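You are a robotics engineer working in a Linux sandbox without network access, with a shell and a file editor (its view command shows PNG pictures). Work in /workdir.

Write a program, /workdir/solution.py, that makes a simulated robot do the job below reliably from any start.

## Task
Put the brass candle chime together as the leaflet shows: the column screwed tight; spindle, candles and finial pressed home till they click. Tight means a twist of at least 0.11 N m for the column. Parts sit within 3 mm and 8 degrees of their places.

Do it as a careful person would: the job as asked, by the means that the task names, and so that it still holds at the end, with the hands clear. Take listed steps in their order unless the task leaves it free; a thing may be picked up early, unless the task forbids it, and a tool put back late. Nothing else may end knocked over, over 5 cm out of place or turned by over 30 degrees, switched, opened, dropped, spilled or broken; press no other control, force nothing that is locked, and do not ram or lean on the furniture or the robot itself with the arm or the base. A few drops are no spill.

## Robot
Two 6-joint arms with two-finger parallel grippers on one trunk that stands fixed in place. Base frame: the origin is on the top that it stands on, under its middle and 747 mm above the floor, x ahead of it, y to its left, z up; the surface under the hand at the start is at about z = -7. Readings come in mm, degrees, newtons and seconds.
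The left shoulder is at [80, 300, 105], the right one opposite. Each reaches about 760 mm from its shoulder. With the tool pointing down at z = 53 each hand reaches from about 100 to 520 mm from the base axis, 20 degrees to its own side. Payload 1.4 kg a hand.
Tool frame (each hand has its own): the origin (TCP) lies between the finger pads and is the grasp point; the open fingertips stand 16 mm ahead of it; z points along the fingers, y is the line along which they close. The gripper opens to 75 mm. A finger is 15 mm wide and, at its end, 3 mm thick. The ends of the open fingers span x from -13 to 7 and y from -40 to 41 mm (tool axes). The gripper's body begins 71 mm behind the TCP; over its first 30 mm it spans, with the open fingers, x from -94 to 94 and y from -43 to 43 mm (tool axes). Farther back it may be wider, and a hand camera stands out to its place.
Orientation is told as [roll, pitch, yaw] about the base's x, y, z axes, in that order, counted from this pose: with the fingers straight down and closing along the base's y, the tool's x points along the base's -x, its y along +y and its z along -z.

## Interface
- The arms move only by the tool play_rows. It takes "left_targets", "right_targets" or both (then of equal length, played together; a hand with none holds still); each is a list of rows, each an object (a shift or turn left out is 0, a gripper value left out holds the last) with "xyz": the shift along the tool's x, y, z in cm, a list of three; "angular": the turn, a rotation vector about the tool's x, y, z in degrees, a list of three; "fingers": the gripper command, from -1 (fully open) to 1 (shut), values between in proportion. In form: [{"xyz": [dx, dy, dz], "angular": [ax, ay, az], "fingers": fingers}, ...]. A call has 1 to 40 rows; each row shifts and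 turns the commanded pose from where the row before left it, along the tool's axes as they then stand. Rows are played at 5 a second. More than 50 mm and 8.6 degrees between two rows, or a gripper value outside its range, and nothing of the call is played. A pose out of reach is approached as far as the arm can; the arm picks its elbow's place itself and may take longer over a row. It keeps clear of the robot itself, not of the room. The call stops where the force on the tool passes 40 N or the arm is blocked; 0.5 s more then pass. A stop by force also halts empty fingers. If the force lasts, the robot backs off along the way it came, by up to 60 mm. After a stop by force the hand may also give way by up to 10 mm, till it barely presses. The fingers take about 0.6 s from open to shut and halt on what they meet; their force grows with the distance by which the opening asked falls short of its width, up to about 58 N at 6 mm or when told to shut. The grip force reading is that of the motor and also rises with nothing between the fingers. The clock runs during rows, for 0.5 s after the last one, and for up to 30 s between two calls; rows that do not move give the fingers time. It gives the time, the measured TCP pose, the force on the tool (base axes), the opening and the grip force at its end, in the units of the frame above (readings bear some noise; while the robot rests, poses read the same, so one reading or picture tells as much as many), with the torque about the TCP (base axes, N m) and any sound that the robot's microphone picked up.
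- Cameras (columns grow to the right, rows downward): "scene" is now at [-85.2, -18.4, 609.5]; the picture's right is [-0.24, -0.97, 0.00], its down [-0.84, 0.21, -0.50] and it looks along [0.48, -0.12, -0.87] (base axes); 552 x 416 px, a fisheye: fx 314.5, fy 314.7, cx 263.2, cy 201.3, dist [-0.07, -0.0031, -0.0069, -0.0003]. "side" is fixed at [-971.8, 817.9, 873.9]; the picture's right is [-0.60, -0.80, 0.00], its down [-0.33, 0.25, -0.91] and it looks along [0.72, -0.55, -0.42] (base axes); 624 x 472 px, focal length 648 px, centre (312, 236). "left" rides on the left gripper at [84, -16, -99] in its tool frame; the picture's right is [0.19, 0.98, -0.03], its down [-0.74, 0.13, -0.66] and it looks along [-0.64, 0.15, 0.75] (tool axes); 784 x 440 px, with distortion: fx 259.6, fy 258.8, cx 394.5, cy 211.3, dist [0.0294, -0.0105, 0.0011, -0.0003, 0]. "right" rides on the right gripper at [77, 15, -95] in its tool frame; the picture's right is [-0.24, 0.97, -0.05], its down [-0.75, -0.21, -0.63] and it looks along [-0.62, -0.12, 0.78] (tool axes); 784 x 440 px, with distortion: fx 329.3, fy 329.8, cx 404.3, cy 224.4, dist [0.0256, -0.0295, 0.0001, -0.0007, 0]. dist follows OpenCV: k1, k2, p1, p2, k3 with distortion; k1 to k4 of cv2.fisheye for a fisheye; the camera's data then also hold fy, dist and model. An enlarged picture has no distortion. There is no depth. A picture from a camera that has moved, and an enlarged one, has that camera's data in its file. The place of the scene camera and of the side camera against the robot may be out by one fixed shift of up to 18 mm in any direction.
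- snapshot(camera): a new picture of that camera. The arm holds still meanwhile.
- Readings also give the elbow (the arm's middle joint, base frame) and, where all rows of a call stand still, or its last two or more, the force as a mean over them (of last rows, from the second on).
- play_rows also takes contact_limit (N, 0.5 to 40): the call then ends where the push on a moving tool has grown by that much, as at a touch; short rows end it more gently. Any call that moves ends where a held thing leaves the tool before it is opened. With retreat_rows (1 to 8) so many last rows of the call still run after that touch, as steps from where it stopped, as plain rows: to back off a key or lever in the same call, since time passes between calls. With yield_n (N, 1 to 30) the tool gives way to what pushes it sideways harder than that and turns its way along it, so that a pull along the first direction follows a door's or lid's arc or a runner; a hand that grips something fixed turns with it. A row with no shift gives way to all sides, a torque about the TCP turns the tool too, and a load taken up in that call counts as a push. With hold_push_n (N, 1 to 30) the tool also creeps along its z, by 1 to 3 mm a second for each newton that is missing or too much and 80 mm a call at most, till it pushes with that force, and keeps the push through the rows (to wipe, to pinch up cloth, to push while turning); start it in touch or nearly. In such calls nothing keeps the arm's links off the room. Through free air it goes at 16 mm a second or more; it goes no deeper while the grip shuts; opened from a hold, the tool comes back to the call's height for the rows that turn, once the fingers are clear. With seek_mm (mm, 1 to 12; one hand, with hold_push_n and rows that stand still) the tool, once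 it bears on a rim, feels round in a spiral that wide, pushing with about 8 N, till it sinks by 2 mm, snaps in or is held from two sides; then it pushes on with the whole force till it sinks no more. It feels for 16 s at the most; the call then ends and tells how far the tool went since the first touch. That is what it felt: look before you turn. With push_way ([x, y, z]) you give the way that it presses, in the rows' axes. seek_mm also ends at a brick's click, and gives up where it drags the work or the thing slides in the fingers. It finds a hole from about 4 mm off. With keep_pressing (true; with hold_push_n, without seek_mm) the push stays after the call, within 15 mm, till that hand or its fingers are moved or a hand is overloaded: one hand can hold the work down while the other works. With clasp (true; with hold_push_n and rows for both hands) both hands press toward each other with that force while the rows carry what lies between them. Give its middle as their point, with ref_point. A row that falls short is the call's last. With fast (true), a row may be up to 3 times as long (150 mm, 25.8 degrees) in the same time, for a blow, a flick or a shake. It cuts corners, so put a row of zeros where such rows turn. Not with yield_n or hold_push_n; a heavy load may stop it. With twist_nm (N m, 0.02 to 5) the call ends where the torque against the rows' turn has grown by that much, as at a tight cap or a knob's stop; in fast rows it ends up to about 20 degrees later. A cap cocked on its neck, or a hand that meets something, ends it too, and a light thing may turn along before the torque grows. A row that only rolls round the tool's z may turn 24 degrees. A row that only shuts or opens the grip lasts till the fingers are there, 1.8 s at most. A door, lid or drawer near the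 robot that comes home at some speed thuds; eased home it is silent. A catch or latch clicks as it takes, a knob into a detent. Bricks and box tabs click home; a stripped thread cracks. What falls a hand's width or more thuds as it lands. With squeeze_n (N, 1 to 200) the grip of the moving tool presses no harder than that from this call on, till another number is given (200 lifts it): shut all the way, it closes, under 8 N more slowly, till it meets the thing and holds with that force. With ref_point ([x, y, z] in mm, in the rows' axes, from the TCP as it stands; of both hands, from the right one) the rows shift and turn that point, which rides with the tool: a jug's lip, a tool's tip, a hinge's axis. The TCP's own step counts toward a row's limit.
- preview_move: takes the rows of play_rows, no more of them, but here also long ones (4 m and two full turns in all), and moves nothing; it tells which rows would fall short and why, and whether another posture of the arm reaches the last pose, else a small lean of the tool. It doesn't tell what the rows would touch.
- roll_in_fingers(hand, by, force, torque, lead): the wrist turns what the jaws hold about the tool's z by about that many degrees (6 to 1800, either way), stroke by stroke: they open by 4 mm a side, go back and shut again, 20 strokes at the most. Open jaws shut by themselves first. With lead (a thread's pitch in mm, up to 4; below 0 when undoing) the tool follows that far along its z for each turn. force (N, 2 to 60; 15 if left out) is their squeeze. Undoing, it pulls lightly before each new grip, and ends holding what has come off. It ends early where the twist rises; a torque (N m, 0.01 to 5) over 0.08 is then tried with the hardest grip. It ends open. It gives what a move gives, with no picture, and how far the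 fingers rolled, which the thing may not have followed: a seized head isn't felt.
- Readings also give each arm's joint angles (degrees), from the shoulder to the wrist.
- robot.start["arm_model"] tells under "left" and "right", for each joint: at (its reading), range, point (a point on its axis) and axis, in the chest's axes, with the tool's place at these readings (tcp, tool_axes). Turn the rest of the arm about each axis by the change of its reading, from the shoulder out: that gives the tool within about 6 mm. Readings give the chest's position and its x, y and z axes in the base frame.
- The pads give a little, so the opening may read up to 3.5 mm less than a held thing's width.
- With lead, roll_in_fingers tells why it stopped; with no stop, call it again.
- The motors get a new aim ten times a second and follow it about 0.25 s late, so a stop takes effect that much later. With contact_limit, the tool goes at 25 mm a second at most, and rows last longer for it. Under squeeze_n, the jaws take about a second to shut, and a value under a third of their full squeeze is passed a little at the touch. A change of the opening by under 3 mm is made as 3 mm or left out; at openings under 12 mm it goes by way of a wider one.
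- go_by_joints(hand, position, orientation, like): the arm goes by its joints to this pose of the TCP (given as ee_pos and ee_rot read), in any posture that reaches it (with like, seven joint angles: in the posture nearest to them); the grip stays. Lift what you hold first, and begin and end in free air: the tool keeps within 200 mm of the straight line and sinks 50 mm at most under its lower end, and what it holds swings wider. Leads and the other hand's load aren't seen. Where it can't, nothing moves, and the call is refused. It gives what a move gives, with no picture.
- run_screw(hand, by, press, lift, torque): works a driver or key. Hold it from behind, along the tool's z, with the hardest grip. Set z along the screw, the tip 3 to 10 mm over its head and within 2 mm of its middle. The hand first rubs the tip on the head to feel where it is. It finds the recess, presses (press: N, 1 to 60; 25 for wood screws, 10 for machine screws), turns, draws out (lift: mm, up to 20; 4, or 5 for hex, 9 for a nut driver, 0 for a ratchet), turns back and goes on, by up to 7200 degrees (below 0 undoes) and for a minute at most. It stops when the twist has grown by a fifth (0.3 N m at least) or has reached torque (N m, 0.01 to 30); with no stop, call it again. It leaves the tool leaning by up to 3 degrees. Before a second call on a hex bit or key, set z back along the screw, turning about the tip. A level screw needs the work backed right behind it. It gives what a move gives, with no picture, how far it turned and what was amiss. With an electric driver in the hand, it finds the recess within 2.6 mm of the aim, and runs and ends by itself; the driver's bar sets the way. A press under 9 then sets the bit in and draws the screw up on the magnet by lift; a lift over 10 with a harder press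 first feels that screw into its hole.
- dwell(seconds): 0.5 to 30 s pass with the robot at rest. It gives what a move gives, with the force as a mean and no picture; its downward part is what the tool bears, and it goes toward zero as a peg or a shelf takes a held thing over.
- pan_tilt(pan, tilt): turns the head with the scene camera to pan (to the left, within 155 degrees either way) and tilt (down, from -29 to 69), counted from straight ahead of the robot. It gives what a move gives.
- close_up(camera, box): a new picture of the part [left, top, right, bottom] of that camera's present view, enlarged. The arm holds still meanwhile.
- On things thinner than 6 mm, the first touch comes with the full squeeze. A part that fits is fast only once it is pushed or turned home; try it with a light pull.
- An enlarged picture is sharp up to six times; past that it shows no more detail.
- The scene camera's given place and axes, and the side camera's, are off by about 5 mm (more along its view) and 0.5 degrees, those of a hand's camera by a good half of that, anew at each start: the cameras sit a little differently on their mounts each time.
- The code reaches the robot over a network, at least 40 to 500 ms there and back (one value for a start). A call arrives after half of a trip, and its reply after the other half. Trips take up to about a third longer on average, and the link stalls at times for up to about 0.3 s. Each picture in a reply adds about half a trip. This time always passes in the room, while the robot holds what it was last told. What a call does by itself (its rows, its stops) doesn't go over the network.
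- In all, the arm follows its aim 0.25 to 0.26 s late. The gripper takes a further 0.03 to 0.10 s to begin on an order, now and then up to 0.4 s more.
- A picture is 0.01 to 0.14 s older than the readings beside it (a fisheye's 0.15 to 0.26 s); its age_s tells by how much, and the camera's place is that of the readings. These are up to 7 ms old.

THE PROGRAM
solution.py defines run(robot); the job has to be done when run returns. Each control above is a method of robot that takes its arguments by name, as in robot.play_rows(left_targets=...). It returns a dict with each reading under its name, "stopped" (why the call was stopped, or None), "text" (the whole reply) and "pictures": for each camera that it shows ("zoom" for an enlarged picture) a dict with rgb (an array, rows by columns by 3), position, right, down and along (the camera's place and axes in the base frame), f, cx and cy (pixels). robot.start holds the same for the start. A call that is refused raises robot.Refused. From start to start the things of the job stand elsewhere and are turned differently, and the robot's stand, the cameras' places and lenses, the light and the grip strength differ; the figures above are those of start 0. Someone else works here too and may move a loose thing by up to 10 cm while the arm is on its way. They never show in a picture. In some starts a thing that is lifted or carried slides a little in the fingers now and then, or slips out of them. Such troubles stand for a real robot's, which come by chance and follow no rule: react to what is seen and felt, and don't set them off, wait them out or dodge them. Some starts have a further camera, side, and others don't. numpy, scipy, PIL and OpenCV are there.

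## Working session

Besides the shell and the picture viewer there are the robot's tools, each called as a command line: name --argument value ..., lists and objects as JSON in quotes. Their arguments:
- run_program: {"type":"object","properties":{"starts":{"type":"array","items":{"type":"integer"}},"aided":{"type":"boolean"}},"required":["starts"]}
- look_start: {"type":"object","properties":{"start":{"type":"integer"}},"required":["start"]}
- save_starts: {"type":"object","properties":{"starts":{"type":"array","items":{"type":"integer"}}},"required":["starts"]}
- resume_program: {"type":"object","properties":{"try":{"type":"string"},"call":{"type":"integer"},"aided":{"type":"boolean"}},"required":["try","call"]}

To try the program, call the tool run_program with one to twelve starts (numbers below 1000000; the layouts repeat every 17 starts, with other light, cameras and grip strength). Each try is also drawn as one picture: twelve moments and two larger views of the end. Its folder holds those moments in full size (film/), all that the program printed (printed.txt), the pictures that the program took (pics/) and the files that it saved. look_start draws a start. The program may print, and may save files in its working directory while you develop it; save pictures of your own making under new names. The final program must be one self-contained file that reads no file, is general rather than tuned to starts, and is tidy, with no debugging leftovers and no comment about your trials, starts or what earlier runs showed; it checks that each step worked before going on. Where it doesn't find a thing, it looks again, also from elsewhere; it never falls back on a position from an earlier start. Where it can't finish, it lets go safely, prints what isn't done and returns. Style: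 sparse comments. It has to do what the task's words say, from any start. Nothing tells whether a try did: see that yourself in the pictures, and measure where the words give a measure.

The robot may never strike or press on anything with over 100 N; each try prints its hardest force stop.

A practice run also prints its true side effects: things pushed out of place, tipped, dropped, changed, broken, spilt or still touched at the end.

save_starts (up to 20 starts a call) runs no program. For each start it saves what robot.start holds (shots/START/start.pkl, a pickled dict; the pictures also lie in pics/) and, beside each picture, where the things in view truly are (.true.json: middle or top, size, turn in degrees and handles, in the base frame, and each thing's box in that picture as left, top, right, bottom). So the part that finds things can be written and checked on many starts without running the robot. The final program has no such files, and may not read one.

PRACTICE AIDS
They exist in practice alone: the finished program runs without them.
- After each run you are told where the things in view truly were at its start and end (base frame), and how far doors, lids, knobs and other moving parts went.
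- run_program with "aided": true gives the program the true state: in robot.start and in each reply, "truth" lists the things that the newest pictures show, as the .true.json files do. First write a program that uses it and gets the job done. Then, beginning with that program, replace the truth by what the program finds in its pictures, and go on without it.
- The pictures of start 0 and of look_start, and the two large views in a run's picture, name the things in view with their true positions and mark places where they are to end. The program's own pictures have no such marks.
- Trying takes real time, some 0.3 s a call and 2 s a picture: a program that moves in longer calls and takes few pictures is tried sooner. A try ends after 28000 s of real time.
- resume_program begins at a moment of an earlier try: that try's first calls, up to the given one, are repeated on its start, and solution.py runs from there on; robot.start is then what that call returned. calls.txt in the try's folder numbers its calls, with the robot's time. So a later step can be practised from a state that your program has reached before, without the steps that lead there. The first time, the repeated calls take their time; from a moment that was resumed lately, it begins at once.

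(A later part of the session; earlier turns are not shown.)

```bash
cd /workdir; cat src/a_geom.py src/b_shape.py src/c_parts.py
```

```text
"""Puts the brass candle chime together with two arms, guided by their cameras and the head's."""
import itertools
import math
from dataclasses import dataclass
from functools import cached_property

import cv2
import numpy as np
from scipy import ndimage
from scipy.linalg import block_diag
from scipy.sparse.csgraph import dijkstra
from scipy.spatial import ConvexHull, cKDTree
from scipy.spatial.transform import Rotation

X, Y, UP = np.eye(3)
RAD = math.pi / 180
norm = np.linalg.norm


# ---------------------------------------------------------------- geometry

def unit(v):
    v = np.asarray(v, float)
    return v / np.maximum(norm(v, axis=-1, keepdims=True), 1e-12)


def rot(vector):
    return cv2.Rodrigues(np.asarray(vector, float))[0]


def rotvec(R):
    return Rotation.from_matrix(R).as_rotvec()


def pose(R=None, p=(0, 0, 0)):
    T = np.eye(4)
    if R is not None:
        T[:3, :3] = R
    T[:3, 3] = p
    return T


def inv(T):
    return pose(T[:3, :3].T, -T[:3, :3].T @ T[:3, 3])


def apply(T, points):
    return np.asarray(points, float) @ T[:3, :3].T + T[:3, 3]


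def shifted(T, shift):
    return pose(T[:3, :3], T[:3, 3] + shift)


def nudged(T, step):
    """T shifted by step[:3] and turned about its own origin by step[3:], both in base axes."""
    return pose(rot(step[3:]) @ T[:3, :3], T[:3, 3] + step[:3])


def offset(T, origin):
    return np.r_[T[:3, 3] - origin[:3, 3], rotvec(T[:3, :3] @ origin[:3, :3].T)]


def angle(a, b):
    return math.degrees(math.acos(np.clip(unit(a) @ unit(b), -1, 1)))


def swing(a, b):
    """The least turn that takes direction a to b."""
    return rot(unit(np.cross(a, b)) * angle(a, b) * RAD)


def frame(z, x=X):
    z = unit(z)
    if norm(np.cross(z, x)) < 1e-3:
        x = np.roll(z, 1) * (1, -1, 1) + 0.1 * Y
    y = unit(np.cross(z, x))
    return np.column_stack([np.cross(y, z), y, z])


def heading(degrees):
    return np.array([math.cos(degrees * RAD), math.sin(degrees * RAD), 0.0])
from a_geom import *  # DEV


# ---------------------------------------------------------------- solids and their outlines

def hull(points):
    planes = ConvexHull(np.asarray(points, float)).equations
    return np.unique(planes.round(5), axis=0)


def box(x, y, z):
    return np.array(list(itertools.product(x, y, z)), float)


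def ring(radius, z, count):
    a = (np.arange(count) + 0.5) * 2 * math.pi / count
    return np.column_stack([radius * np.cos(a), radius * np.sin(a), np.full(count, float(z))])


def between(a, b, step):
    count = max(1, round(norm(np.subtract(b, a)) / step))
    return np.linspace(a, b, 2 * count + 1)[1::2]


def thinned(points, size):
    return points[np.unique(np.round(points / size), axis=0, return_index=True)[1]]


class Shape:
    """A solid of turned profiles [(x, y, [(r, z), ...])], flat polygons, convex blocks and bare edges."""

    def __init__(self, lathes=(), plates=(), blocks=(), wires=(), step=1.5):
        edges, sides, cones, skin = [np.zeros((0, 14))], [], [], []
        for x, y, profile in lathes:
            profile, at = np.array(profile, float), np.array([x, y, 0.0])
            along = unit(np.diff(profile, axis=0))
            out = along[:, ::-1] * (1, -1)
            for a, b, n in zip(profile, profile[1:], out):
                for r, z in between(a, b, 1.5 * step):
                    skin.append(at + ring(r, z, int(4 + 3 * r / step)))
                if b[1] > a[1]:
                    cones.append([x, y, *a, *b])
                    sides += [[x, y, *p, *n, way] for p in between(a, b, step) for way in (1, -1)]
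            for (r, z), n1, n2, ahead in zip(profile[1:], out, out[1:], along[1:]):
                radial = ring(1, 0, int(np.clip(2 * math.pi * r / step, 12, 90)))
                flags = np.tile([ahead @ n1 < 0, n1 @ n2 < 0.65], (len(radial), 1))
                edges.append(np.hstack([at + r * radial + z * UP, np.cross(UP, radial),
                                        n1[0] * radial + n1[1] * UP, n2[0] * radial + n2[1] * UP, flags]))
        self.blocks = [hull(b) for b in blocks]
        self.corners = np.vstack([np.zeros((0, 3)), *blocks])
        for corners, planes in zip(blocks, self.blocks):
            chords = np.vstack([corners] + [between(a, b, 12) for a, b in itertools.combinations(corners, 2)])
            skin.append(thinned(chords[(chords @ planes[:, :3].T + planes[:, 3]).max(1) > -1], 14))
        for corners in plates:
            corners = np.array(corners, float)
            middle = corners.mean(0)
            face = unit(np.cross(corners[0] - middle, corners[1] - middle))
            self.blocks.append(hull(np.vstack([corners + 0.1 * face, corners - 0.1 * face])))
            for a, b in zip(corners, np.roll(corners, -1, 0)):
                out = 0.001 * unit(np.cross(b - a, face))
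                rim = between(a, b, step)
                edges.append([[*p, *unit(b - a), *(out + face), *(out - face), 1, 1] for p in rim])
                skin += [middle + share * (rim[::2] - middle) for share in (0.5, 0.9)] + [[a]]
        for a, b in itertools.chain(*map(itertools.pairwise, wires)):
            across, _, along = frame(np.subtract(b, a)).T
            edges.append([[*p, *along, *across, *-across, 1, 1] for p in between(a, b, step)])
        self.edges, self.sides = np.vstack(edges), np.reshape(sides, (-1, 7))
        skin = np.vstack([self.corners, self.edges[:, :3], *skin])
        self.cones, self.skin = np.reshape(cones, (-1, 6)), thinned(skin, 2 + 1.5 * step)
        self.middle = (skin.min(0) + skin.max(0)) / 2
        self.radius = norm(skin - self.middle, axis=1).max()
        self.cage = box(*zip(skin.min(0), skin.max(0)))

    @cached_property
    def faces(self):
        most = max(len(b) for b in self.blocks)
        return np.stack([np.resize(b, (most, 4)) for b in self.blocks], 1).astype(np.float32)

    def distance(self, points):
        """No more than each point's distance from the blocks; below 0 inside."""
        faces = self.faces.reshape(-1, 4)
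        heights = faces[:, :3] @ points.T.astype(np.float32) + faces[:, 3:]
        return heights.reshape(*self.faces.shape[:2], -1).max(0).min(0)

    def hides(self, points, eye):
        """Which of the points this solid hides from the eye."""
        hidden = np.zeros(len(points), bool)
        d = eye - points
        t = np.clip(((self.middle - points) * d).sum(1) / (d * d).sum(1), 0, 1)
        near = np.flatnonzero(norm(points + t[:, None] * d - self.middle, axis=1) < self.radius)
        if not len(near):
            return hidden
        p, d = points[near], d[near] + 1e-7
        if len(self.cones):
            x, y, r0, z0, r1, z1 = self.cones.T
            ta, tb = (z0 - p[:, 2:]) / d[:, 2:], (z1 - p[:, 2:]) / d[:, 2:]
            first, last = np.maximum(np.minimum(ta, tb), 0), np.minimum(np.maximum(ta, tb), 1)
            slope = (r1 - r0) / (z1 - z0)
            px, py, r, dr = p[:, :1] - x, p[:, 1:2] - y, r0 + slope * (p[:, 2:] - z0), slope * d[:, 2:]
            a = d[:, :1] ** 2 + d[:, 1:2] ** 2 - dr * dr
            b, c = px * d[:, :1] + py * d[:, 1:2] - r * dr, px * px + py * py - r * r
            t = np.where(a > 0, np.clip(-b / a, first, last), np.where(a * (first + last) + 2 * b > 0, first, last))
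            hidden[near] = ((first < last) & ((a * t + 2 * b) * t + c < 0)).any(1)
        for planes in self.blocks:
            rate = d @ planes[:, :3].T
            t = -(p @ planes[:, :3].T + planes[:, 3]) / rate
            hidden[near] |= np.where(rate < 0, t, 0).max(1, initial=0) < np.where(rate > 0, t, 1).min(1, initial=1)
        return hidden

    def outline(self, eye):
        """Points on the edges that the eye sees: place, tangent, outward normal, whether on the rim."""
        e = self.edges
        sight = eye - e[:, :3]
        f1, f2 = (sight * e[:, 6:9]).sum(1) > 0, (sight * e[:, 9:12]).sum(1) > 0
        rim = (e[:, 12] > 0) & (f1 != f2)
        keep = rim | (e[:, 13] > 0) & f1 & f2
        e, rim = e[keep], rim[keep]
        x, y, r, z, nr, nz, way = self.sides.T
        cos = (nr * r - nz * (eye[2] - z)) / (nr * np.hypot(eye[0] - x, eye[1] - y) + 1e-9)
        a = np.arctan2(eye[1] - y, eye[0] - x) + way * np.arccos(np.clip(cos, -1, 1))
        c, s = np.cos(a), np.sin(a)
        side = np.column_stack([x + r * c, y + r * s, z, -nz * c, -nz * s, nr, nr * c, nr * s, nz])[abs(cos) < 0.98]
        found = np.vstack([np.hstack([e[:, :6], unit(e[:, 6:9] + e[:, 9:12])]), side])
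        rim = np.r_[rim, np.ones(len(side), bool)]
        seen = ~self.hides(found[:, :3] + 0.12 * found[:, 6:], eye)
        return found[seen, :3], found[seen, 3:6], found[seen, 6:], rim[seen]
from b_shape import *  # DEV


# ---------------------------------------------------------------- the kit

POSTS = [(54, 0), (-54, 0)]
CUPS = [tuple(62.2 * heading(a)[:2]) for a in (45, 135, 225, 315)]
PLATE_Z, STUD_Z, CUP_Z, SHOULDER_Z, PIN_Z = 8.3, 25, 26.1, 84, 100
BOARD_Z = 8


def turned(*profile):
    return [(0, 0, profile)]


def around(corners, count):
    return [np.array(corners) @ rot(UP * 2 * math.pi * k / count).T for k in range(count)]


def holder(x, y, radius):
    return x, y, [(radius + 2, BOARD_Z), (radius, BOARD_Z), (radius, 24), (0, 24)]


def board(x, y, holders):
    return Shape(holders, [[(x, y, BOARD_Z), (-x, y, BOARD_Z), (-x, -y, BOARD_Z), (x, -y, BOARD_Z)]], step=4)


@dataclass(eq=False)
class Kind:
    """A sort of thing; heights count along its axis from its lower end."""
    name: str
    colour: str
    shape: Shape
    period: float = 0       # turn about the axis after which it looks the same; 0 if round
    rests: tuple = (0,)     # tilts in which it may lie


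BASE = Kind('base', 'brass', Shape(
    turned((0, 0), (82, 0), (82, 6), (79.2, PLATE_Z), (0, PLATE_Z))
    + turned((4, PLATE_Z), (3, PLATE_Z), (3, 23.6), (2, STUD_Z), (0, STUD_Z))
    + [(*p, [(9, PLATE_Z), (7, PLATE_Z), (4, 18.3), (4, SHOULDER_Z), (2, SHOULDER_Z), (2, 96.6), (0.6, PIN_Z),
             (0, PIN_Z)]) for p in POSTS]
    + [(*p, [(12, PLATE_Z), (16, 11), (9.4, 11), (9.4, CUP_Z), (6.2, CUP_Z), (6.2, 11)]) for p in CUPS],
    step=2), period=180)
COLUMN = Kind('column', 'brass', Shape(turned(
    (3.3, 3), (3.3, 0), (12, 0), (12, 15), (11.2, 15), (6, 24), (7.75, 35), (5.9, 45), (10, 52), (12.3, 52),
    (12.3, 67), (7.5, 67), (7.5, 85), (2.6, 85), (2.6, 82))), rests=(89, 78, 100, 0, 180))
SPINDLE = Kind('spindle', 'steel', Shape(turned(
    (0, 0), (1.1, 0), (2.5, 3), (2.5, 18), (7, 18), (7, 32), (2.5, 32), (2.5, 110.3), (1.1, 114), (0, 114))),
    rests=(0, 93))
BELL = Kind('bell', 'steel', Shape(turned(
    (0, 0), (18, 0), (17.3, 4), (15, 10), (10, 15), (6, 16.4), (6, 30), (2.3, 30), (2.3, 27)), step=1),
    rests=(0, 18, 120, 180))
CANDLE = Kind('candle', 'red', Shape(turned(
    (0, 0), (5, 0), (6, 2), (6, 72), (2, 79), (0.6, 79), (0.6, 85), (0, 85))), rests=(0, 90))
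CAROUSEL = Kind('carousel', 'brass', Shape(turned(
    (0, 36), (36, 36), (36, 37), (6, 37), (6, 80), (3.1, 80), (3.1, 77))), rests=(0, 12, 123))
FAN = Kind('fan wheel', 'brass', Shape(
    turned((2.8, 3), (2.8, 0), (8, 0), (8, 24), (2.8, 24), (2.8, 21)),
    around(np.array([(8, -2.4, 0), (57.5, -17.4, 0), (60.7, -16.3, 0), (65.3, -3, 0), (65.3, 3, 0), (60.7, 16.3, 0),
                     (57.5, 17.4, 0), (8, 2.4, 0)]) @ rot(X * 19.6 * RAD).T + 7.8 * UP, 8), step=2), period=45)
FINIAL = Kind('finial', 'brass', Shape(turned(
    (2.8, 3), (2.8, 0), (8, 0), (8, 12), (5, 12), (9.4, 17.2), (9.3, 22.7), (6.4, 25.8), (2.9, 29), (1, 36),
    (0, 36)), step=1), rests=(85, 60, 110, 0))
CANDLE_BOARD = Kind('candle board', 'wood', board(90, 110, []), period=180)
PARTS_BOARD = Kind('parts board', 'wood', board(130, 120, []), period=180)
LEAFLET = Kind('leaflet', 'paper', Shape(
    plates=[[(0, -210, 1), (0, 210, 1), (135, 210, 265), (135, -210, 265)]], step=8), period=360)


# ---------------------------------------------------------------- the robot's build

JOINTS = [((0, 0, 0), 2), ((20, 0, 0), 1), ((0, 0, 264), 1), ((245, 0, 60), 1), ((74, 0, 0), 2), ((0, 0, 0), 0)]
FLANGE = pose(rot(Y * math.pi / 2), (166.3, 0, -44))
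MASSES = np.array([0, 1.47, 0.98, 0.47, 0.4, 0.6])
MASS_CENTRES = np.array([(0, 0, 0), (0, 0, 132), (122, 0, 54), (60, 0, 55), (35, 0, 0), (90, 0, -8)])
FULL_OPENING = 75


def drum(a, b, radius):
    rim = ring(radius * 1.05, 0, 8) @ frame(np.subtract(b, a)).T
    return np.vstack([rim + a, rim + b])


LINK_BLOCKS = [
    [drum((0, 0, -105), (0, 0, 0), 42), drum((20, -42, 0), (20, 42, 0), 36)],
    [box((-28, 28), (-36, 36), (0, 264)), drum((0, -42, 264), (0, 42, 264), 36)],
    [drum((0, 0, 0), (60, 0, 55), 38), box((50, 245), (-32, 32), (35, 85)), drum((245, -36, 60), (245, 36, 60), 32)],
    [box((0, 45), (-38, 38), (-20, 85)), drum((72, 0, 35), (72, 0, 100), 32)],
    [drum((-32, 0, 0), (78, 0, 0), 30)]]
FINGER_BLOCKS = [
    np.array([(x, y, z) for z, back, thick in section for x in (back, 5.5) for y in (0, thick)], float)
    for section in ([(16, -9, 2.5), (-14, -37, 7.5)], [(-14, -37, 7.5), (-42, -66, 19)],
                    [(-42, -66, 19), (-58, -98, 25), (-71, -98, 25)])]
JAW_EDGE = np.array([(-15.5, 0, 3.5), (-5.3, 0, 15.2), (5.5, 0, 15.3), (5.5, 3.1, 15.6), (5.5, 6.1, -4)])
OPEN_JAWS = Kind('jaws', 'black', Shape(
    wires=[(JAW_EDGE + FULL_OPENING / 2 * Y) * (1, way, 1) for way in (1, -1)], step=0.8))
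PALM_BLOCK = box((-98, 7), (-48, 48), (-92, -66))
FIXED = Shape(blocks=[box((18, 102), (180, 402), (-10, 2)), box((18, 102), (-402, -180), (-10, 2)),
                      drum((0, 0, -10), (0, 0, 55), 54), drum((0, 0, 50), (-70, 0, 330), 34)])
```

```bash
cd /workdir; cat src/d_view.py src/e_belief.py
```

```text
from c_parts import *  # DEV


# ---------------------------------------------------------------- pictures

WAYS = 8


def ramp(value, low, high):
    return np.clip((value - low) / (high - low), 0, 1)


def camera_pose(picture):
    axes = np.column_stack([picture[key] for key in ('right', 'down', 'along')])
    return pose(Rotation.from_matrix(axes).as_matrix(), picture['position'])


def way_of(normals):
    return np.round(np.arctan2(normals[..., 1], normals[..., 0]) * WAYS / math.pi).astype(int) % WAYS


class Lens:
    """Where directions fall in a camera's plain, distorted picture."""

    def __init__(self, picture):
        self.f = np.array([picture['f'], picture.get('fy', picture['f'])])
        self.centre = np.array([picture['cx'], picture['cy']])
        self.size = np.array(picture['rgb'].shape[1::-1])
        self.fisheye = picture.get('model') == 'fisheye'
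        self.k = np.r_[1, list(picture.get('dist', ()))[:4 if self.fisheye else 2]][::-1]

    def pixels(self, points):
        flat = points[..., :2] / np.maximum(points[..., 2:], 1e-3)
        r = norm(flat, axis=-1, keepdims=True) + 1e-9
        bent = np.arctan(r) if self.fisheye else r
        return self.centre + self.f * flat / r * bent * np.polyval(self.k, np.minimum(bent, 1.4) ** 2)

    def shows(self, points, border=0):
        uv = self.pixels(points)
        return ((uv > border) & (uv < self.size - border)).all(-1) & (points[..., 2] > 20)


class View:
    """An enlarged picture, good for as long as its camera stands still."""

    def __init__(self, camera, rgb, f, centre):
        self.camera, self.rgb, self.f, self.centre = camera, np.ascontiguousarray(rgb), f, np.array(centre)
        self.size = np.array(rgb.shape[1::-1])

    def pixels(self, local):
        return self.centre + self.f * local[..., :2] / np.maximum(local[..., 2:], 1)

    def project(self, points):
        return self.pixels(apply(inv(self.camera.pose()), points))

    def inside(self, uv, border=3):
        return ((uv > border) & (uv < self.size - 1 - border)).all(-1)

    def rays(self, uv):
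        flat = (np.atleast_2d(uv) - self.centre) / self.f
        return np.column_stack([flat, np.ones(len(flat))]) @ self.camera.pose()[:3, :3].T

    def at_height(self, uv, z):
        eye, rays = self.camera.pose()[:3, 3], self.rays(uv)
        return eye + rays * ((z - eye[2]) / np.minimum(rays[:, 2], -1e-3))[:, None]

    def scaled(self, factor):
        rgb = cv2.resize(self.rgb, None, fx=factor, fy=factor, interpolation=cv2.INTER_AREA)
        return View(self.camera, rgb, self.f * factor, (self.centre + 0.5) * factor - 0.5)

    @cached_property
    def smooth(self):
        return cv2.GaussianBlur(self.rgb.astype(np.float32), (0, 0), 0.9)

    @cached_property
    def slopes(self):
        return [cv2.Sobel(self.smooth, -1, *order, scale=1 / 8) for order in ((1, 0), (0, 1))]

    @cached_property
    def grain(self):
        return 0.6 + float(np.percentile(norm(self.slopes[0][::5, ::5], axis=2), 40))

    @cached_property
    def edge_distance(self):
        """For each of WAYS edge directions, every pixel's distance to the nearest such edge."""
        gx, gy = self.slopes
        found = cv2.Canny((8 * gx).astype(np.int16), (8 * gy).astype(np.int16), 10 * self.grain, 20 * self.grain,
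                          L2gradient=True)
        v, u = np.nonzero(found)
        a, b = gx[v, u], gy[v, u]
        way = np.arctan2(2 * (a * b).sum(1), (a * a - b * b).sum(1)) * WAYS / (2 * math.pi)
        maps = np.empty((WAYS, *found.shape), np.uint8)
        for k in range(WAYS):
            alike = abs((way - k + WAYS / 2) % WAYS - WAYS / 2) < 0.85
            free = np.ones(found.shape, np.uint8)
            free[v[alike], u[alike]] = 0
            maps[k] = cv2.convertScaleAbs(cv2.distanceTransform(free, cv2.DIST_L2, 3))
        return maps

    @cached_property
    def colours(self):
        """How much each pixel looks like each material, from 0 to 1."""
        r, g, b = np.moveaxis(np.log(self.smooth + 8), 2, 0)
        yellow, red = g - b, r - g
        return {
            'brass': ramp(yellow, 0.35, 0.6) * ramp(red, 0.75, 0.55),
            'red': ramp(red, 0.5, 0.8) * ramp(yellow, 0.55, 0.35),
            'wood': ramp(yellow, 0.04, 0.12) * ramp(yellow, 0.55, 0.42) * ramp(red, -0.08, 0) * ramp(g, 4.5, 4.8),
            'paper': ramp(abs(r - b), 0.24, 0.16) * ramp(g, 4.6, 4.9),
            'steel': ramp(abs(r - b), 0.25, 0.12) * ramp(abs(red), 0.3, 0.15) * ramp(g, 4.2, 4.6)}

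    def edges_across(self, uv, normals, reach):
        """The strongest edges along each normal: their offsets in pixels and how sure they are."""
        steps = np.arange(-math.ceil(reach) - 1, math.ceil(reach) + 2)
        grid = (uv[:, None] + steps[:, None] * normals[:, None]).astype(np.float32)
        aside = (1.5 * normals[:, None, ::-1] * (1, -1)).astype(np.float32)
        gx, gy = [sum(cv2.remap(g, grid + k * aside, None, cv2.INTER_LINEAR) for k in (-1, 0, 1)) / 3
                  for g in self.slopes]
        nx, ny = normals.T[:, :, None, None].astype(np.float32)
        across, along = norm(gx * nx + gy * ny, axis=2), norm(gx * ny - gy * nx, axis=2)
        before, here, after = across[:, :-2], across[:, 1:-1], across[:, 2:]
        peak = (here >= before) & (here > after) & (here > 2.5 * along[:, 1:-1])
        strength = np.maximum(here - self.grain, 0) * peak
        offsets = steps[1:-1] + np.clip(0.5 * (after - before) / np.maximum(2 * here - before - after, 1e-6), -1, 1)
        best = np.argsort(-strength, axis=1)[:, :5]
        strength = np.take_along_axis(strength, best, 1)
        return np.take_along_axis(offsets, best, 1), strength / (strength + 3 * self.grain)
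from d_view import *  # DEV


# ---------------------------------------------------------------- what is believed about cameras, arms and things

def spread(shift, turn):
    """Standard deviations of a pose, from millimetres and degrees (one value or three each)."""
    return np.r_[np.ones(3) * shift, np.ones(3) * turn * RAD]


def twist_basis(R, p):
    """Maps a shift and a turn about p, in the axes R, to a twist about the base frame's origin."""
    return np.block([[R, np.cross(p, R.T).T], [np.zeros((3, 3)), R]])


class Belief:
    """One Kalman filter over all estimates, six numbers each."""

    def __init__(self):
        self.estimates, self.cov = [], np.zeros((0, 0))

    def save(self):
        return [e.value for e in self.estimates], self.cov.copy()

    def restore(self, saved, step=None):
        self.cov = saved[1].copy()
        for e, value in zip(self.estimates, saved[0]):
            if step is None or not step[e.at].any():
                e.value = value
            else:
                e.value = nudged(value, step[e.at]) if value.ndim == 2 else value + step[e.at]

    def observe(self, J, misses, sigma):
        gain = np.linalg.solve(J @ self.cov @ J.T + np.eye(len(J)) * np.square(sigma), J @ self.cov).T
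        self.cov = self.cov - gain @ J @ self.cov
        self.restore(self.save(), gain @ misses)

    def twist(self, *terms):
        J = np.zeros((6, len(self.cov)))
        for estimate, columns in terms:
            J[:, estimate.at] = columns
        return J


class Estimate:
    def __init__(self, belief, value, sigma):
        self.belief, self.at = belief, slice(len(belief.cov), len(belief.cov) + 6)
        belief.estimates.append(self)
        belief.cov = np.pad(belief.cov, (0, 6))
        self.reset(value, sigma)

    def reset(self, value, sigma):
        self.value = value
        self.loosen(sigma, keep=0)

    def loosen(self, sigma, keep=1):
        cov, keep = self.belief.cov, np.ones(6) * keep
        cov[self.at] *= keep[:, None]
        cov[:, self.at] *= keep
        cov[self.at, self.at] += np.diag(np.square(sigma))


class Placed:
    """A pose that is estimated, either in the base frame or in the tool frame of its carrier."""

    def __init__(self, belief, T, sigma, carrier=None, pivot=(0, 0, 0)):
        self.belief, self.estimate = belief, Estimate(belief, T, sigma)
        self.carrier, self.pivot = carrier, np.array(pivot, float)

    def put(self, T, sigma, carrier=None, pivot=None):
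        self.carrier = carrier
        self.pivot = self.pivot if pivot is None else np.array(pivot, float)
        T = T @ pose(p=self.pivot)
        self.estimate.reset(inv(carrier.pose()) @ T if carrier else T, sigma)

    def local(self):
        return self.estimate.value @ pose(p=-self.pivot)

    def pose(self):
        return self.carrier.pose() @ self.local() if self.carrier else self.local()

    def twist(self):
        if not self.carrier:
            return self.belief.twist((self.estimate, twist_basis(np.eye(3), self.estimate.value[:3, 3])))
        tool = self.carrier.pose()
        own = twist_basis(tool[:3, :3], apply(tool, self.estimate.value[:3, 3]))
        return self.carrier.twist() + self.belief.twist((self.estimate, own))


class Camera(Placed):
    def __init__(self, belief, name, picture, T, sigma, carrier=None):
        super().__init__(belief, T, sigma, carrier)
        self.name, self.lens = name, Lens(picture)


class Body(Placed):
    def __init__(self, belief, kind):
        super().__init__(belief, np.eye(4), spread(1, 1), pivot=kind.shape.middle)
        self.kind, self.shape, self.known, self.fitted = kind, kind.shape, False, False

    def point(self, height):
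        return apply(self.pose(), height * UP)

    def middle(self):
        return apply(self.pose(), self.shape.middle)

    def axis(self):
        return self.pose()[:3, 2]

    def skin(self):
        return apply(self.pose(), self.shape.skin)


def unhidden(points, eye, solids):
    seen = np.ones(len(points), bool)
    for shape, T in solids:
        back = inv(T)
        seen[seen] = ~shape.hides(apply(back, points[seen]), apply(back, eye))
    return seen


class Trace:
    """The outline of one body, as one view would show it at the pose T."""

    def __init__(self, view, body, T, solids, most=260):
        self.view, self.body, self.support = view, body, 0.0
        eye = view.camera.pose()[:3, 3]
        points, tangents, normals, rim = body.shape.outline(apply(inv(T), eye))
        keep = np.flatnonzero(view.inside(view.project(apply(T, points))))
        self.share = len(keep) / max(len(points), 1)
        if len(keep) > most:
            keep = keep[np.random.default_rng(0).permutation(len(keep))[:most]]
        seen = unhidden(apply(T, points[keep] + 0.3 * normals[keep]), eye, solids)
        self.share *= seen.mean() if len(keep) else 0
        keep = keep[seen]
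        self.points, self.tangents, self.normals, self.rim = points[keep], tangents[keep], normals[keep], rim[keep]
        self.scale = view.f / max(apply(inv(view.camera.pose()) @ T, body.shape.middle)[2], 40)

    def __len__(self):
        return len(self.points)

    def pixels(self, T):
        M = inv(self.view.camera.pose()) @ T
        uv = self.view.pixels(apply(M, self.points))
        along = unit(self.view.pixels(apply(M, self.points + 0.1 * self.tangents)) - uv)
        return uv, along[:, ::-1] * (1, -1)

    def aim_at(self, T):
        self.anchors, self.across = self.pixels(T)
        self.offsets, self.sure = np.zeros((len(self), 1)), np.ones((len(self), 1))

    def seek_edges(self, reach):
        self.anchors, self.across = self.pixels(self.body.pose())
        self.offsets, self.sure = self.view.edges_across(self.anchors, self.across, reach)

    def equations(self, blur, gate):
        """Normal equations for the body's twist against the camera's."""
        camera = self.view.camera.pose()
        world = apply(self.body.pose(), self.points)
        local = apply(inv(camera), world)
        misses = self.offsets - ((self.view.pixels(local) - self.anchors) * self.across).sum(1)[:, None]
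        weights = self.sure * np.exp(-0.5 * (misses / (gate * (1 + 0.05 * self.scale))) ** 2)
        total = weights.sum(1) + 1e-9
        self.hits = ((abs(misses) < 1 + 0.08 * self.scale) & (self.sure > 0.1)).any(1)
        self.support = self.hits.mean()
        depth = np.maximum(local[:, 2:], 1)
        slope = np.column_stack([self.across, -(self.across * local[:, :2] / depth).sum(1)]) * self.view.f / depth
        slope = slope @ camera[:3, :3].T
        rows = np.hstack([slope, np.cross(world, slope)])
        # Neighbouring edge points err together, so a whole outline counts as 25 points at most.
        weight = total / (total + 0.15) / max(len(self) / 25, 3) / (blur ** 2 + (0.06 * self.scale) ** 2)
        return rows.T @ (rows * weight[:, None]), rows.T @ (weight * (weights * misses).sum(1) / total)


def fit(belief, traces, guesses=None, reach=6):
    """Updates the belief so that the traces lie on edges; guesses tell where to begin."""
    saved, step = belief.save(), np.zeros(len(belief.cov))

    def improve(blur, gate):
        J = np.vstack([t.body.twist() - t.view.camera.twist() for t in traces])
        parts = [t.equations(blur, gate) for t in traces]
        H, b = block_diag(*[p[0] for p in parts]), np.concatenate([p[1] for p in parts])
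        PJ = saved[1] @ J.T
        gain = np.linalg.solve((np.eye(len(J)) + H @ J @ PJ).T, PJ.T).T
        step[:] = gain @ (b + H @ (J @ step))
        belief.restore(saved, step)
        return gain, H @ PJ.T

    if guesses:
        for t in traces:
            t.aim_at(guesses.get(t.body, t.body.pose()))
            t.sure *= t.body in guesses
        for _ in range(3):
            improve(1, 1e4)
    for gates in ((reach / 2, reach / 3, reach / 4), (1.5, 1.2, 0.9), (0.7, 0.7)):
        for t in traces:
            t.seek_edges(2.5 * gates[0] * (1 + 0.05 * t.scale) + 1)
        for gate in gates:
            gain, rest = improve(0.6 * gate, gate)
    cov = saved[1] - gain @ rest
    belief.cov = (cov + cov.T) / 2


def edge_score(traces, poses, tolerance):
    """For each pose, the share of outline points that lie within about tolerance mm of a like edge."""
    total, count = 0, 0
    for t in traces:
        every = len(t) // 110 + 1
        M = (inv(t.view.camera.pose()) @ poses)[:, :3].astype(np.float32)
        x, y, z = np.moveaxis(M[:, :, :3] @ t.points[::every].T.astype(np.float32) + M[:, :, 3:], 1, 0)
        z = np.float32(t.view.f) / np.maximum(z, 1)
        u = (x * z + np.float32(t.view.centre[0] + 0.5)).astype(int).clip(0, t.view.size[0] - 1)
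        v = (y * z + np.float32(t.view.centre[1] + 0.5)).astype(int).clip(0, t.view.size[1] - 1)
        distance = t.view.edge_distance[way_of(t.pixels(poses[0])[1][::every]), v, u]
        total = total + np.maximum(1 - distance / (1.5 + tolerance * t.scale), 0).sum(1)
        count += distance.shape[1]
    return total / count


def search(traces, T, cov, rng, count=1200):
    """The pose near T that best suits the edges; cov spreads the middle's shift and turn, in base axes."""
    shape = traces[0].body.shape
    middle, root = apply(T, shape.middle), np.linalg.cholesky(cov + 1e-9 * np.eye(6))
    wide = math.sqrt(np.trace(cov[:3, :3]) / 3 + np.trace(cov[3:, 3:]) * shape.radius ** 2 / 12)
    steps = np.zeros((1, 6))
    for shrink, keep in ((1.2, 60), (0.45, 30), (0.2, 12), (0.1, 5), (0.04, 1)):
        fresh = steps[rng.integers(len(steps), size=count)] + shrink * rng.normal(size=(count, 6)) @ root.T
        steps = np.vstack([steps, fresh])
        turns = Rotation.from_rotvec(steps[:, 3:]).as_matrix()
        poses = np.tile(T, (len(steps), 1, 1))
        poses[:, :3, :3] = turns @ T[:3, :3]
        poses[:, :3, 3] = middle + steps[:, :3] + turns @ (T[:3, 3] - middle)
        score = edge_score(traces, poses, 0.7 * shrink * wide) - 0.002 * (np.linalg.solve(root, steps.T) ** 2).sum(0)
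        best = np.argsort(-score)[:keep]
        steps, count = steps[best], max(count * 2 // 3, 200)
    return poses[best[0]], score[best[0]]
```

```bash
cd /workdir; cat src/f_arm.py src/g_space.py
```

```text
from e_belief import *  # DEV


# ---------------------------------------------------------------- the arms

class Setback(Exception):
    """A step went wrong and may be tried again."""


def spin(axis, degrees):
    a = np.asarray(degrees, float) * RAD
    T = np.zeros((*a.shape, 4, 4))
    i, j = (axis + 1) % 3, (axis + 2) % 3
    T[..., axis, axis] = T[..., 3, 3] = 1
    T[..., i, i] = T[..., j, j] = np.cos(a)
    T[..., j, i] = np.sin(a)
    T[..., i, j] = -T[..., j, i]
    return T


def chain(root, q):
    """The frames of the six links and of the tool, for one posture or many."""
    frames, q = [root], np.asarray(q)
    for k, (shift, axis) in enumerate(JOINTS):
        step = spin(axis, q[..., k])
        step[..., :3, 3] = shift
        frames.append(frames[-1] @ step)
    return frames[1:] + [frames[-1] @ FLANGE]


def posture(root, T):
    """The elbow-up joint angles for one tool pose or many; NaN where out of reach."""
    W = inv(root) @ T @ inv(FLANGE)
    swivel = np.arctan2(W[..., 1, 3], W[..., 0, 3])
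    W = spin(2, -swivel / RAD) @ W
    pitch = np.arctan2(-W[..., 0, 0], -W[..., 2, 0]) + math.pi / 2
    side, roll = np.arcsin(np.clip(W[..., 1, 0], -1, 1)), np.arctan2(-W[..., 1, 2], W[..., 1, 1])
    upper, fore, wrist = JOINTS[2][0][2], norm(JOINTS[3][0]), JOINTS[4][0][0]
    out, up = W[..., 0, 3] - JOINTS[1][0][0] - wrist * np.cos(pitch), W[..., 2, 3] + wrist * np.sin(pitch)
    cos = (out ** 2 + up ** 2 - upper ** 2 - fore ** 2) / (2 * upper * fore)
    bend = np.arccos(np.where(abs(cos) < 1, cos, np.nan))
    shoulder = np.arctan2(out, up) - np.arctan2(fore * np.sin(bend), upper + fore * cos)
    elbow = bend - math.atan2(JOINTS[3][0][0], JOINTS[3][0][2])
    return np.stack([swivel, shoulder, elbow, pitch - shoulder - elbow, side, roll], -1) / RAD


def joint_twists(frames):
    """The twist that one radian of each joint gives, as columns."""
    axes = np.array([T[:3, axis] for T, (_, axis) in zip(frames, JOINTS)])
    return np.hstack([np.cross([T[:3, 3] for T in frames[:6]], axes), axes]).T


def gravity_torques(q):
    frames = chain(np.eye(4), q)
    weights = -9.81 * MASSES[:, None] * UP
    loads = np.hstack([weights, np.cross([apply(T, c) for T, c in zip(frames, MASS_CENTRES)], weights)])
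    return (np.cumsum(loads[::-1], axis=0)[::-1] * joint_twists(frames).T).sum(1) / 1000


class Arm:
    """One arm: its readings, the errors that lie between them and its true pose, and its moves."""
    USED = [0, 1, 3, 4, 5, 6]
    PLAY = np.array([0.12, 0.06, 0.06, 0.1, 0.1, 0.1])
    LASH = np.array([0, 0.25, 0.1, 0.1, 0.08, 0])

    def __init__(self, link, belief, side):
        self.link, self.belief, self.side = link, belief, side
        start, model = link.reading, link.reading['arm_model'][side]
        self.inward = 1 if side == 'right' else -1
        signs, zeros = np.array([self.inward, 1, 1, 1, -self.inward, self.inward]), np.array([0, 0, 90, 0, 90, 0])
        self.low, self.high = np.sort((np.array(model['range'])[self.USED].T - zeros) * signs, axis=0)
        self.low[2] = max(self.low[2], -62)
        chest = np.round(start['chest position'])
        self.mount = pose(p=chest + [*model['point'][0][:2], model['point'][1][2]])
        self.root = Estimate(belief, self.mount @ spin(1, -1.1), spread((15, 8, 6), (0.3, 0.5, 1)))
        self.bias = Estimate(belief, np.zeros(6), [0.1, 0.5, 0.4, 3.5, 3, 3])
        self.flex = Estimate(belief, np.array([0, 0.03, 0.05, 0.28, 0.45, 0.28]), [0.01, 0.01, 0.01, 0.05, 0.1, 0.1])
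        self.play = Estimate(belief, np.zeros(6), self.PLAY)
        self.q, self.held, self.cached = None, None, None
        self.read()
        self.aim = self.reported
        picture = start['pictures'][side]
        eye = self.given_eye = inv(pose(frame(*model['tool_axes'][::-2]), chest + model['tcp'])) @ camera_pose(picture)
        self.camera = Camera(belief, side, picture, eye, spread(3, 0.4), self)
        behind = apply(eye, (0, 0, -16))
        self.palm = Shape(blocks=[PALM_BLOCK, apply(eye, box((-13, 13), (-13, 13), (-29, -3))),
                                  drum((-30, 0, -122), behind, 6)])
        self.links = [Shape(blocks=blocks) for blocks in LINK_BLOCKS]
        self.fingers = [Shape(blocks=[b * (1, way, 1) for b in FINGER_BLOCKS]) for way in (1, -1)]
        self.jaws = Body(belief, OPEN_JAWS)
        self.jaws.put(self.pose(), spread((0.7, 0.1, 0.7), 0.1), self)
        # The errors largely cancel in the position at which the hand starts.
        J = np.linalg.solve(twist_basis(np.eye(3), self.reported[:3, 3]), self.twist())
        belief.observe(J[:3], offset(self.reported, self.pose())[:3], 2)

    def read(self):
        reading = self.link.reading
        turn = Rotation.from_euler('xyz', reading[self.side + '_ee_rot'], degrees=True).as_matrix()
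        self.opening = reading[self.side + '_grip_width']
        self.force = np.array(reading[self.side + '_contact_force'])
        self.stands_at(pose(turn * (-1, 1, -1), reading[self.side + '_ee_pos']))

    def stands_at(self, reported):
        before, q = self.q, posture(self.mount, reported)
        self.q, self.reported, self.torques, self.cached = q, reported, gravity_torques(q), None
        if before is not None:
            self.shake(np.maximum(abs(q - before).max() / 25, [abs(q[0] - before[0]) / 0.6, 0, 0, 0, 0, 0]))

    def shake(self, amount):
        """Lets the estimate of the play in the gears fade. Cramped postures are modelled less well."""
        keep, cramped = np.exp(-np.asarray(amount)), 1 - self.state()[3]
        self.play.value = self.play.value * keep
        self.play.loosen(self.PLAY * (1 + 12 * cramped) * np.sqrt(1 - keep ** 2), keep)

    def error(self, torques):
        return self.bias.value + self.flex.value * torques + self.LASH * np.tanh(torques / 0.03) + self.play.value

    def rerooted(self, q, root):
        """The posture that puts the tool where q would from that root, as far as a few degrees allow."""
        change = np.nan_to_num(self.solve(chain(root, q)[-1]) - q)
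        share = 7.6 / np.maximum(abs(change).max(-1, keepdims=True), 7.6)
        return q + share * change, share

    def state(self):
        values = [e.value for e in (self.root, self.bias, self.flex, self.play)]
        if self.cached is None or any(a is not b for a, b in zip(values, self.cached[0])):
            q, share = self.rerooted(self.q, self.root.value)
            q = q + self.error(self.torques)
            frames = chain(self.mount, q)
            self.cached = values, q, frames, joint_twists(frames) * RAD, share
        return self.cached[1:]

    def angles(self):
        return self.state()[0]

    def frames(self):
        return self.state()[1]

    def pose(self):
        return self.frames()[-1]

    def twist(self):
        joints = self.state()[2]
        return self.belief.twist((self.root, twist_basis(np.eye(3), self.root.value[:3, 3])),
                                 (self.bias, joints), (self.play, joints), (self.flex, joints * self.torques))

    def tool_at(self, q):
        return chain(self.mount, q)[-1]

    def solve(self, T):
        return posture(self.mount, T)

    def slack(self, q):
        """Degrees left to the nearest joint limit; below 0 for what can't be reached."""
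        return np.nan_to_num(np.minimum(q - self.low, self.high - q).min(-1), nan=-99)

    def solids(self, frames=None, opening=None):
        frames = frames or self.frames()
        half = (self.opening if opening is None else opening) / 2
        fingers = [(shape, frames[-1] @ pose(p=way * half * Y)) for shape, way in zip(self.fingers, (1, -1))]
        return [*zip(self.links, frames), (self.palm, frames[-1]), *fingers]

    def reading_for(self, q):
        """The pose that is read when the arm truly stands at q."""
        back = self.mount @ inv(self.root.value) @ self.mount
        return self.tool_at(self.rerooted(q - self.error(gravity_torques(q)), back)[0])

    def rows_through(self, postures):
        """Rows that lead the commanded pose through these true postures."""
        rows = []
        for q in postures:
            gap = offset(self.reading_for(q), self.aim)
            pieces = int(max(norm(gap[:3]) / 48, norm(gap[3:]) / RAD / 8.3)) + 1
            for T in [nudged(self.aim, gap * (k + 1) / pieces) for k in range(pieces)]:
                step, self.aim = inv(self.aim) @ T, pose(Rotation.from_matrix(T[:3, :3]).as_matrix(), T[:3, 3])
                rows.append({'xyz': (step[:3, 3] / 10).tolist(), 'angular': (rotvec(step[:3, :3]) / RAD).tolist()})
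        return rows

    def play_rows(self, rows, **options):
        for k in range(0, len(rows), 40):
            reply = self.link.call('play_rows', **{self.side + '_targets': rows[k:k + 40]}, **options)
            if reply['stopped']:
                self.aim = self.reported
                break
        return reply

    def follow(self, postures, **options):
        if np.isnan(postures).any():
            raise Setback(f'the {self.side} arm cannot reach there')
        reply = self.play_rows(self.rows_through(postures), **options)
        if reply['stopped']:
            raise Setback(f'the {self.side} arm was stopped: {reply["stopped"]}')
        return reply

    def open_to(self, opening, **options):
        rows = [{'fingers': float(np.clip(1 - 2 * opening / FULL_OPENING, -1, 1))}, {'xyz': [0, 0, 0]}]
        return self.play_rows(rows, **options)


class Link:
    """Passes calls on to the robot and keeps its newest readings."""

    def __init__(self, robot):
        self.robot, self.reading, self.arms = robot, robot.start, []

    def call(self, name, **arguments):
        try:
            reply = getattr(self.robot, name)(**arguments)
        except self.robot.Refused as refusal:
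            raise Setback(f'{name} was refused: {refusal}') from None
        if 'left_ee_pos' in reply:
            self.reading = reply
            for arm in self.arms:
                arm.read()
        return reply

    def enlarge(self, camera, corners):
        picture = self.call('close_up', camera=camera.name, box=[float(c) for c in corners])['pictures']['zoom']
        if camera.carrier:
            camera.carrier.stands_at(camera_pose(picture) @ inv(camera.carrier.given_eye))
        return View(camera, picture['rgb'], picture['f'], (picture['cx'] - 0.5, picture['cy'] - 0.5))

    def view(self, camera, points, margin):
        """A picture of these points and margin mm around them; None if they are out of the camera's sight."""
        local = apply(inv(camera.pose()), points)
        local = local[camera.lens.shows(local)]
        if len(local) < 0.2 * len(points):
            return None
        uv = camera.lens.pixels(np.vstack([local + margin * d for d in (X, -X, Y, -Y)]))
        middle, half = (uv.max(0) + uv.min(0)) / 2, np.maximum(np.ptp(uv, axis=0) / 2, camera.lens.size / 16)
        return self.enlarge(camera, np.clip([middle - half, middle + half], 0, camera.lens.size - 1).ravel())
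from f_arm import *  # DEV


# ---------------------------------------------------------------- keeping clear

LEVERS = np.array([7, 6.5, 5.5, 4, 3, 2.4])     # mm that the hand's parts go for a degree of each joint
HOME = np.array([0, -20, 0, 72, 0, 0.0])
FAR = 30


def travel(a, b):
    return norm((b - a) * LEVERS, axis=-1)


def line(a, b, step):
    gap = offset(b, a)
    count = int(max(norm(gap[:3]), 150 * norm(gap[3:])) / step) + 1
    return np.array([nudged(a, gap * (k + 1) / count) for k in range(count)])


class Space:
    """What one arm has to keep clear of. It may touch the target with its fingers, and mates with its load."""

    def __init__(self, cell, arm, opening=None, target=None, mates=(), alone=False):
        self.cell, self.arm = cell, arm
        self.opening = arm.opening if opening is None else opening
        self.load = arm.held and apply(arm.held.local(), arm.held.shape.skin)
        self.target = target and target.skin()
        clouds = [(apply(T, shape.skin), 22, None) for other in cell.arms if other is not arm
                  for shape, T in other.solids()[:1 if alone else None]]
        clouds += [(FIXED.skin, 4, None), *[(points, 0, None) for points in cell.clutter]]
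        clouds += [(b.skin(), 8 * (b.kind is LEAFLET), b) for b in cell.bodies
                   if b.known and b not in (target, arm.held)]
        self.points = np.vstack([c[0] for c in clouds])
        self.margins = np.concatenate([np.full(len(c[0]), c[1]) for c in clouds])
        self.foreign = np.concatenate([np.full(len(c[0]), c[2] not in mates) for c in clouds])
        self.columns = np.ascontiguousarray(self.points.T)

    @cached_property
    def tree(self):
        return cKDTree(self.points[self.foreign])

    def load_clearance(self, points):
        distance, index = self.tree.query(points, distance_upper_bound=2 * FAR)
        near = np.isfinite(distance)
        return (distance[near] - self.margins[self.foreign][index[near]]).min(initial=FAR)

    def clearance(self, q):
        """The least room round the arm in mm, up to FAR."""
        if self.arm.slack(q) < 1:
            return -FAR
        frames = chain(self.arm.mount, q)
        solids = self.arm.solids(frames, self.opening)
        corners = [apply(T, shape.corners) for shape, T in solids]
        low = np.vstack(corners[2:])
        room = min(FAR, (low[:, 2] - self.cell.floor(low)).min())
        for (shape, T), points in zip(solids[1:], corners[1:]):
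            near = ((self.columns > points.min(0)[:, None] - FAR) & (self.columns < points.max(0)[:, None] + FAR)).all(0)
            if near.any():
                room = min(room, (shape.distance(apply(inv(T), self.points[near])) - self.margins[near]).min())
        hand = np.vstack(corners[-3:])
        if self.load is not None:
            load = apply(frames[-1], self.load)
            room = min(room, self.load_clearance(load), (load[:, 2] - self.cell.floor(load)).min())
            hand = np.vstack([hand, load[::4]])
        for shape, T in solids[:3]:
            room = min(room, shape.distance(apply(inv(T), hand)).min() - 6)
        if self.target is not None:
            for shape, T in solids[-3:]:
                room = min(room, 3 * shape.distance(apply(inv(T), self.target)).min())
        return room

    def along(self, poses):
        return min(self.clearance(q) for q in self.arm.solve(np.array(poses)))

    def above(self, q):
        """Postures with the tool higher up, leaning outward where it has to."""
        T = self.arm.tool_at(q)
        sideways = np.cross(heading(q[0]), UP)
        for rise, back in ((35, 0), (80, 0), (140, 0), (200, 30), (60, 60)):
            shift = rise * UP - back * heading(q[0])
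            tries = self.arm.solve(np.array([nudged(T, np.r_[shift, sideways * a * RAD]) for a in range(0, 60, 8)]))
            yield from tries[self.arm.slack(tries) > 3][:1]

    def route(self, start, goal):
        """Postures that lead from start to goal by clear, straight steps of the joints; None if there are none."""
        ends = [(q, self.clearance(q) - 1.5) for q in (start, goal)]

        def free(q):
            return self.clearance(q) > min(14, *(room + 0.1 * travel(q, end) for end, room in ends))

        def open_between(a, b):
            steps = np.linspace(a, b, int(travel(a, b) / 16) + 3)[1:-1]
            return all(map(free, steps[len(steps) // 2::4])) and all(map(free, steps))

        if open_between(start, goal):
            return [start, goal]
        seeds = [*self.above(start), *self.above(goal)]
        seeds += [HOME + q * (1, 0, 0, 0, keep, 1) for q in np.linspace(start, goal, 3) for keep in (0, 1)]
        nodes, checked = [start, goal, *filter(free, seeds)], {}
        for scatter in (8, 15, 25, 35):
            cost = travel(np.array(nodes)[:, None], np.array(nodes)) + 20
            for _ in range(60):
                for (i, j), passable in checked.items():
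                    cost[i, j] = cost[j, i] = cost[i, j] * passable
                came, way = dijkstra(cost, indices=1, return_predecessors=True)[1], [0]
                while came[way[-1]] >= 0:
                    way.append(came[way[-1]])
                if len(way) == 1:
                    break
                for i, j in map(sorted, zip(way, way[1:])):
                    if (i, j) not in checked:
                        checked[i, j] = open_between(nodes[i], nodes[j])
                    if not checked[i, j]:
                        break
                else:
                    return [nodes[i] for i in way]
            nodes += filter(free, [q + self.cell.rng.normal(0, scatter, 6) for q in seeds + 4 * [start, goal]])
        return None


def paced(way, stride=42):
    """Postures along a route, one for each row, easing in and out."""
    marks = np.r_[0, np.cumsum([max(travel(a, b), 5.2 * abs(b - a).max()) + 1e-6 for a, b in zip(way, way[1:])])]
    count = int(marks[-1] / stride) + 4
    speed = np.minimum(np.minimum(np.arange(count), np.arange(count)[::-1]) + 0.6, 3.2)
    places = np.cumsum(speed) / speed.sum() * marks[-1]
    return np.column_stack([np.interp(places, marks, joint) for joint in np.transpose(way)])
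```

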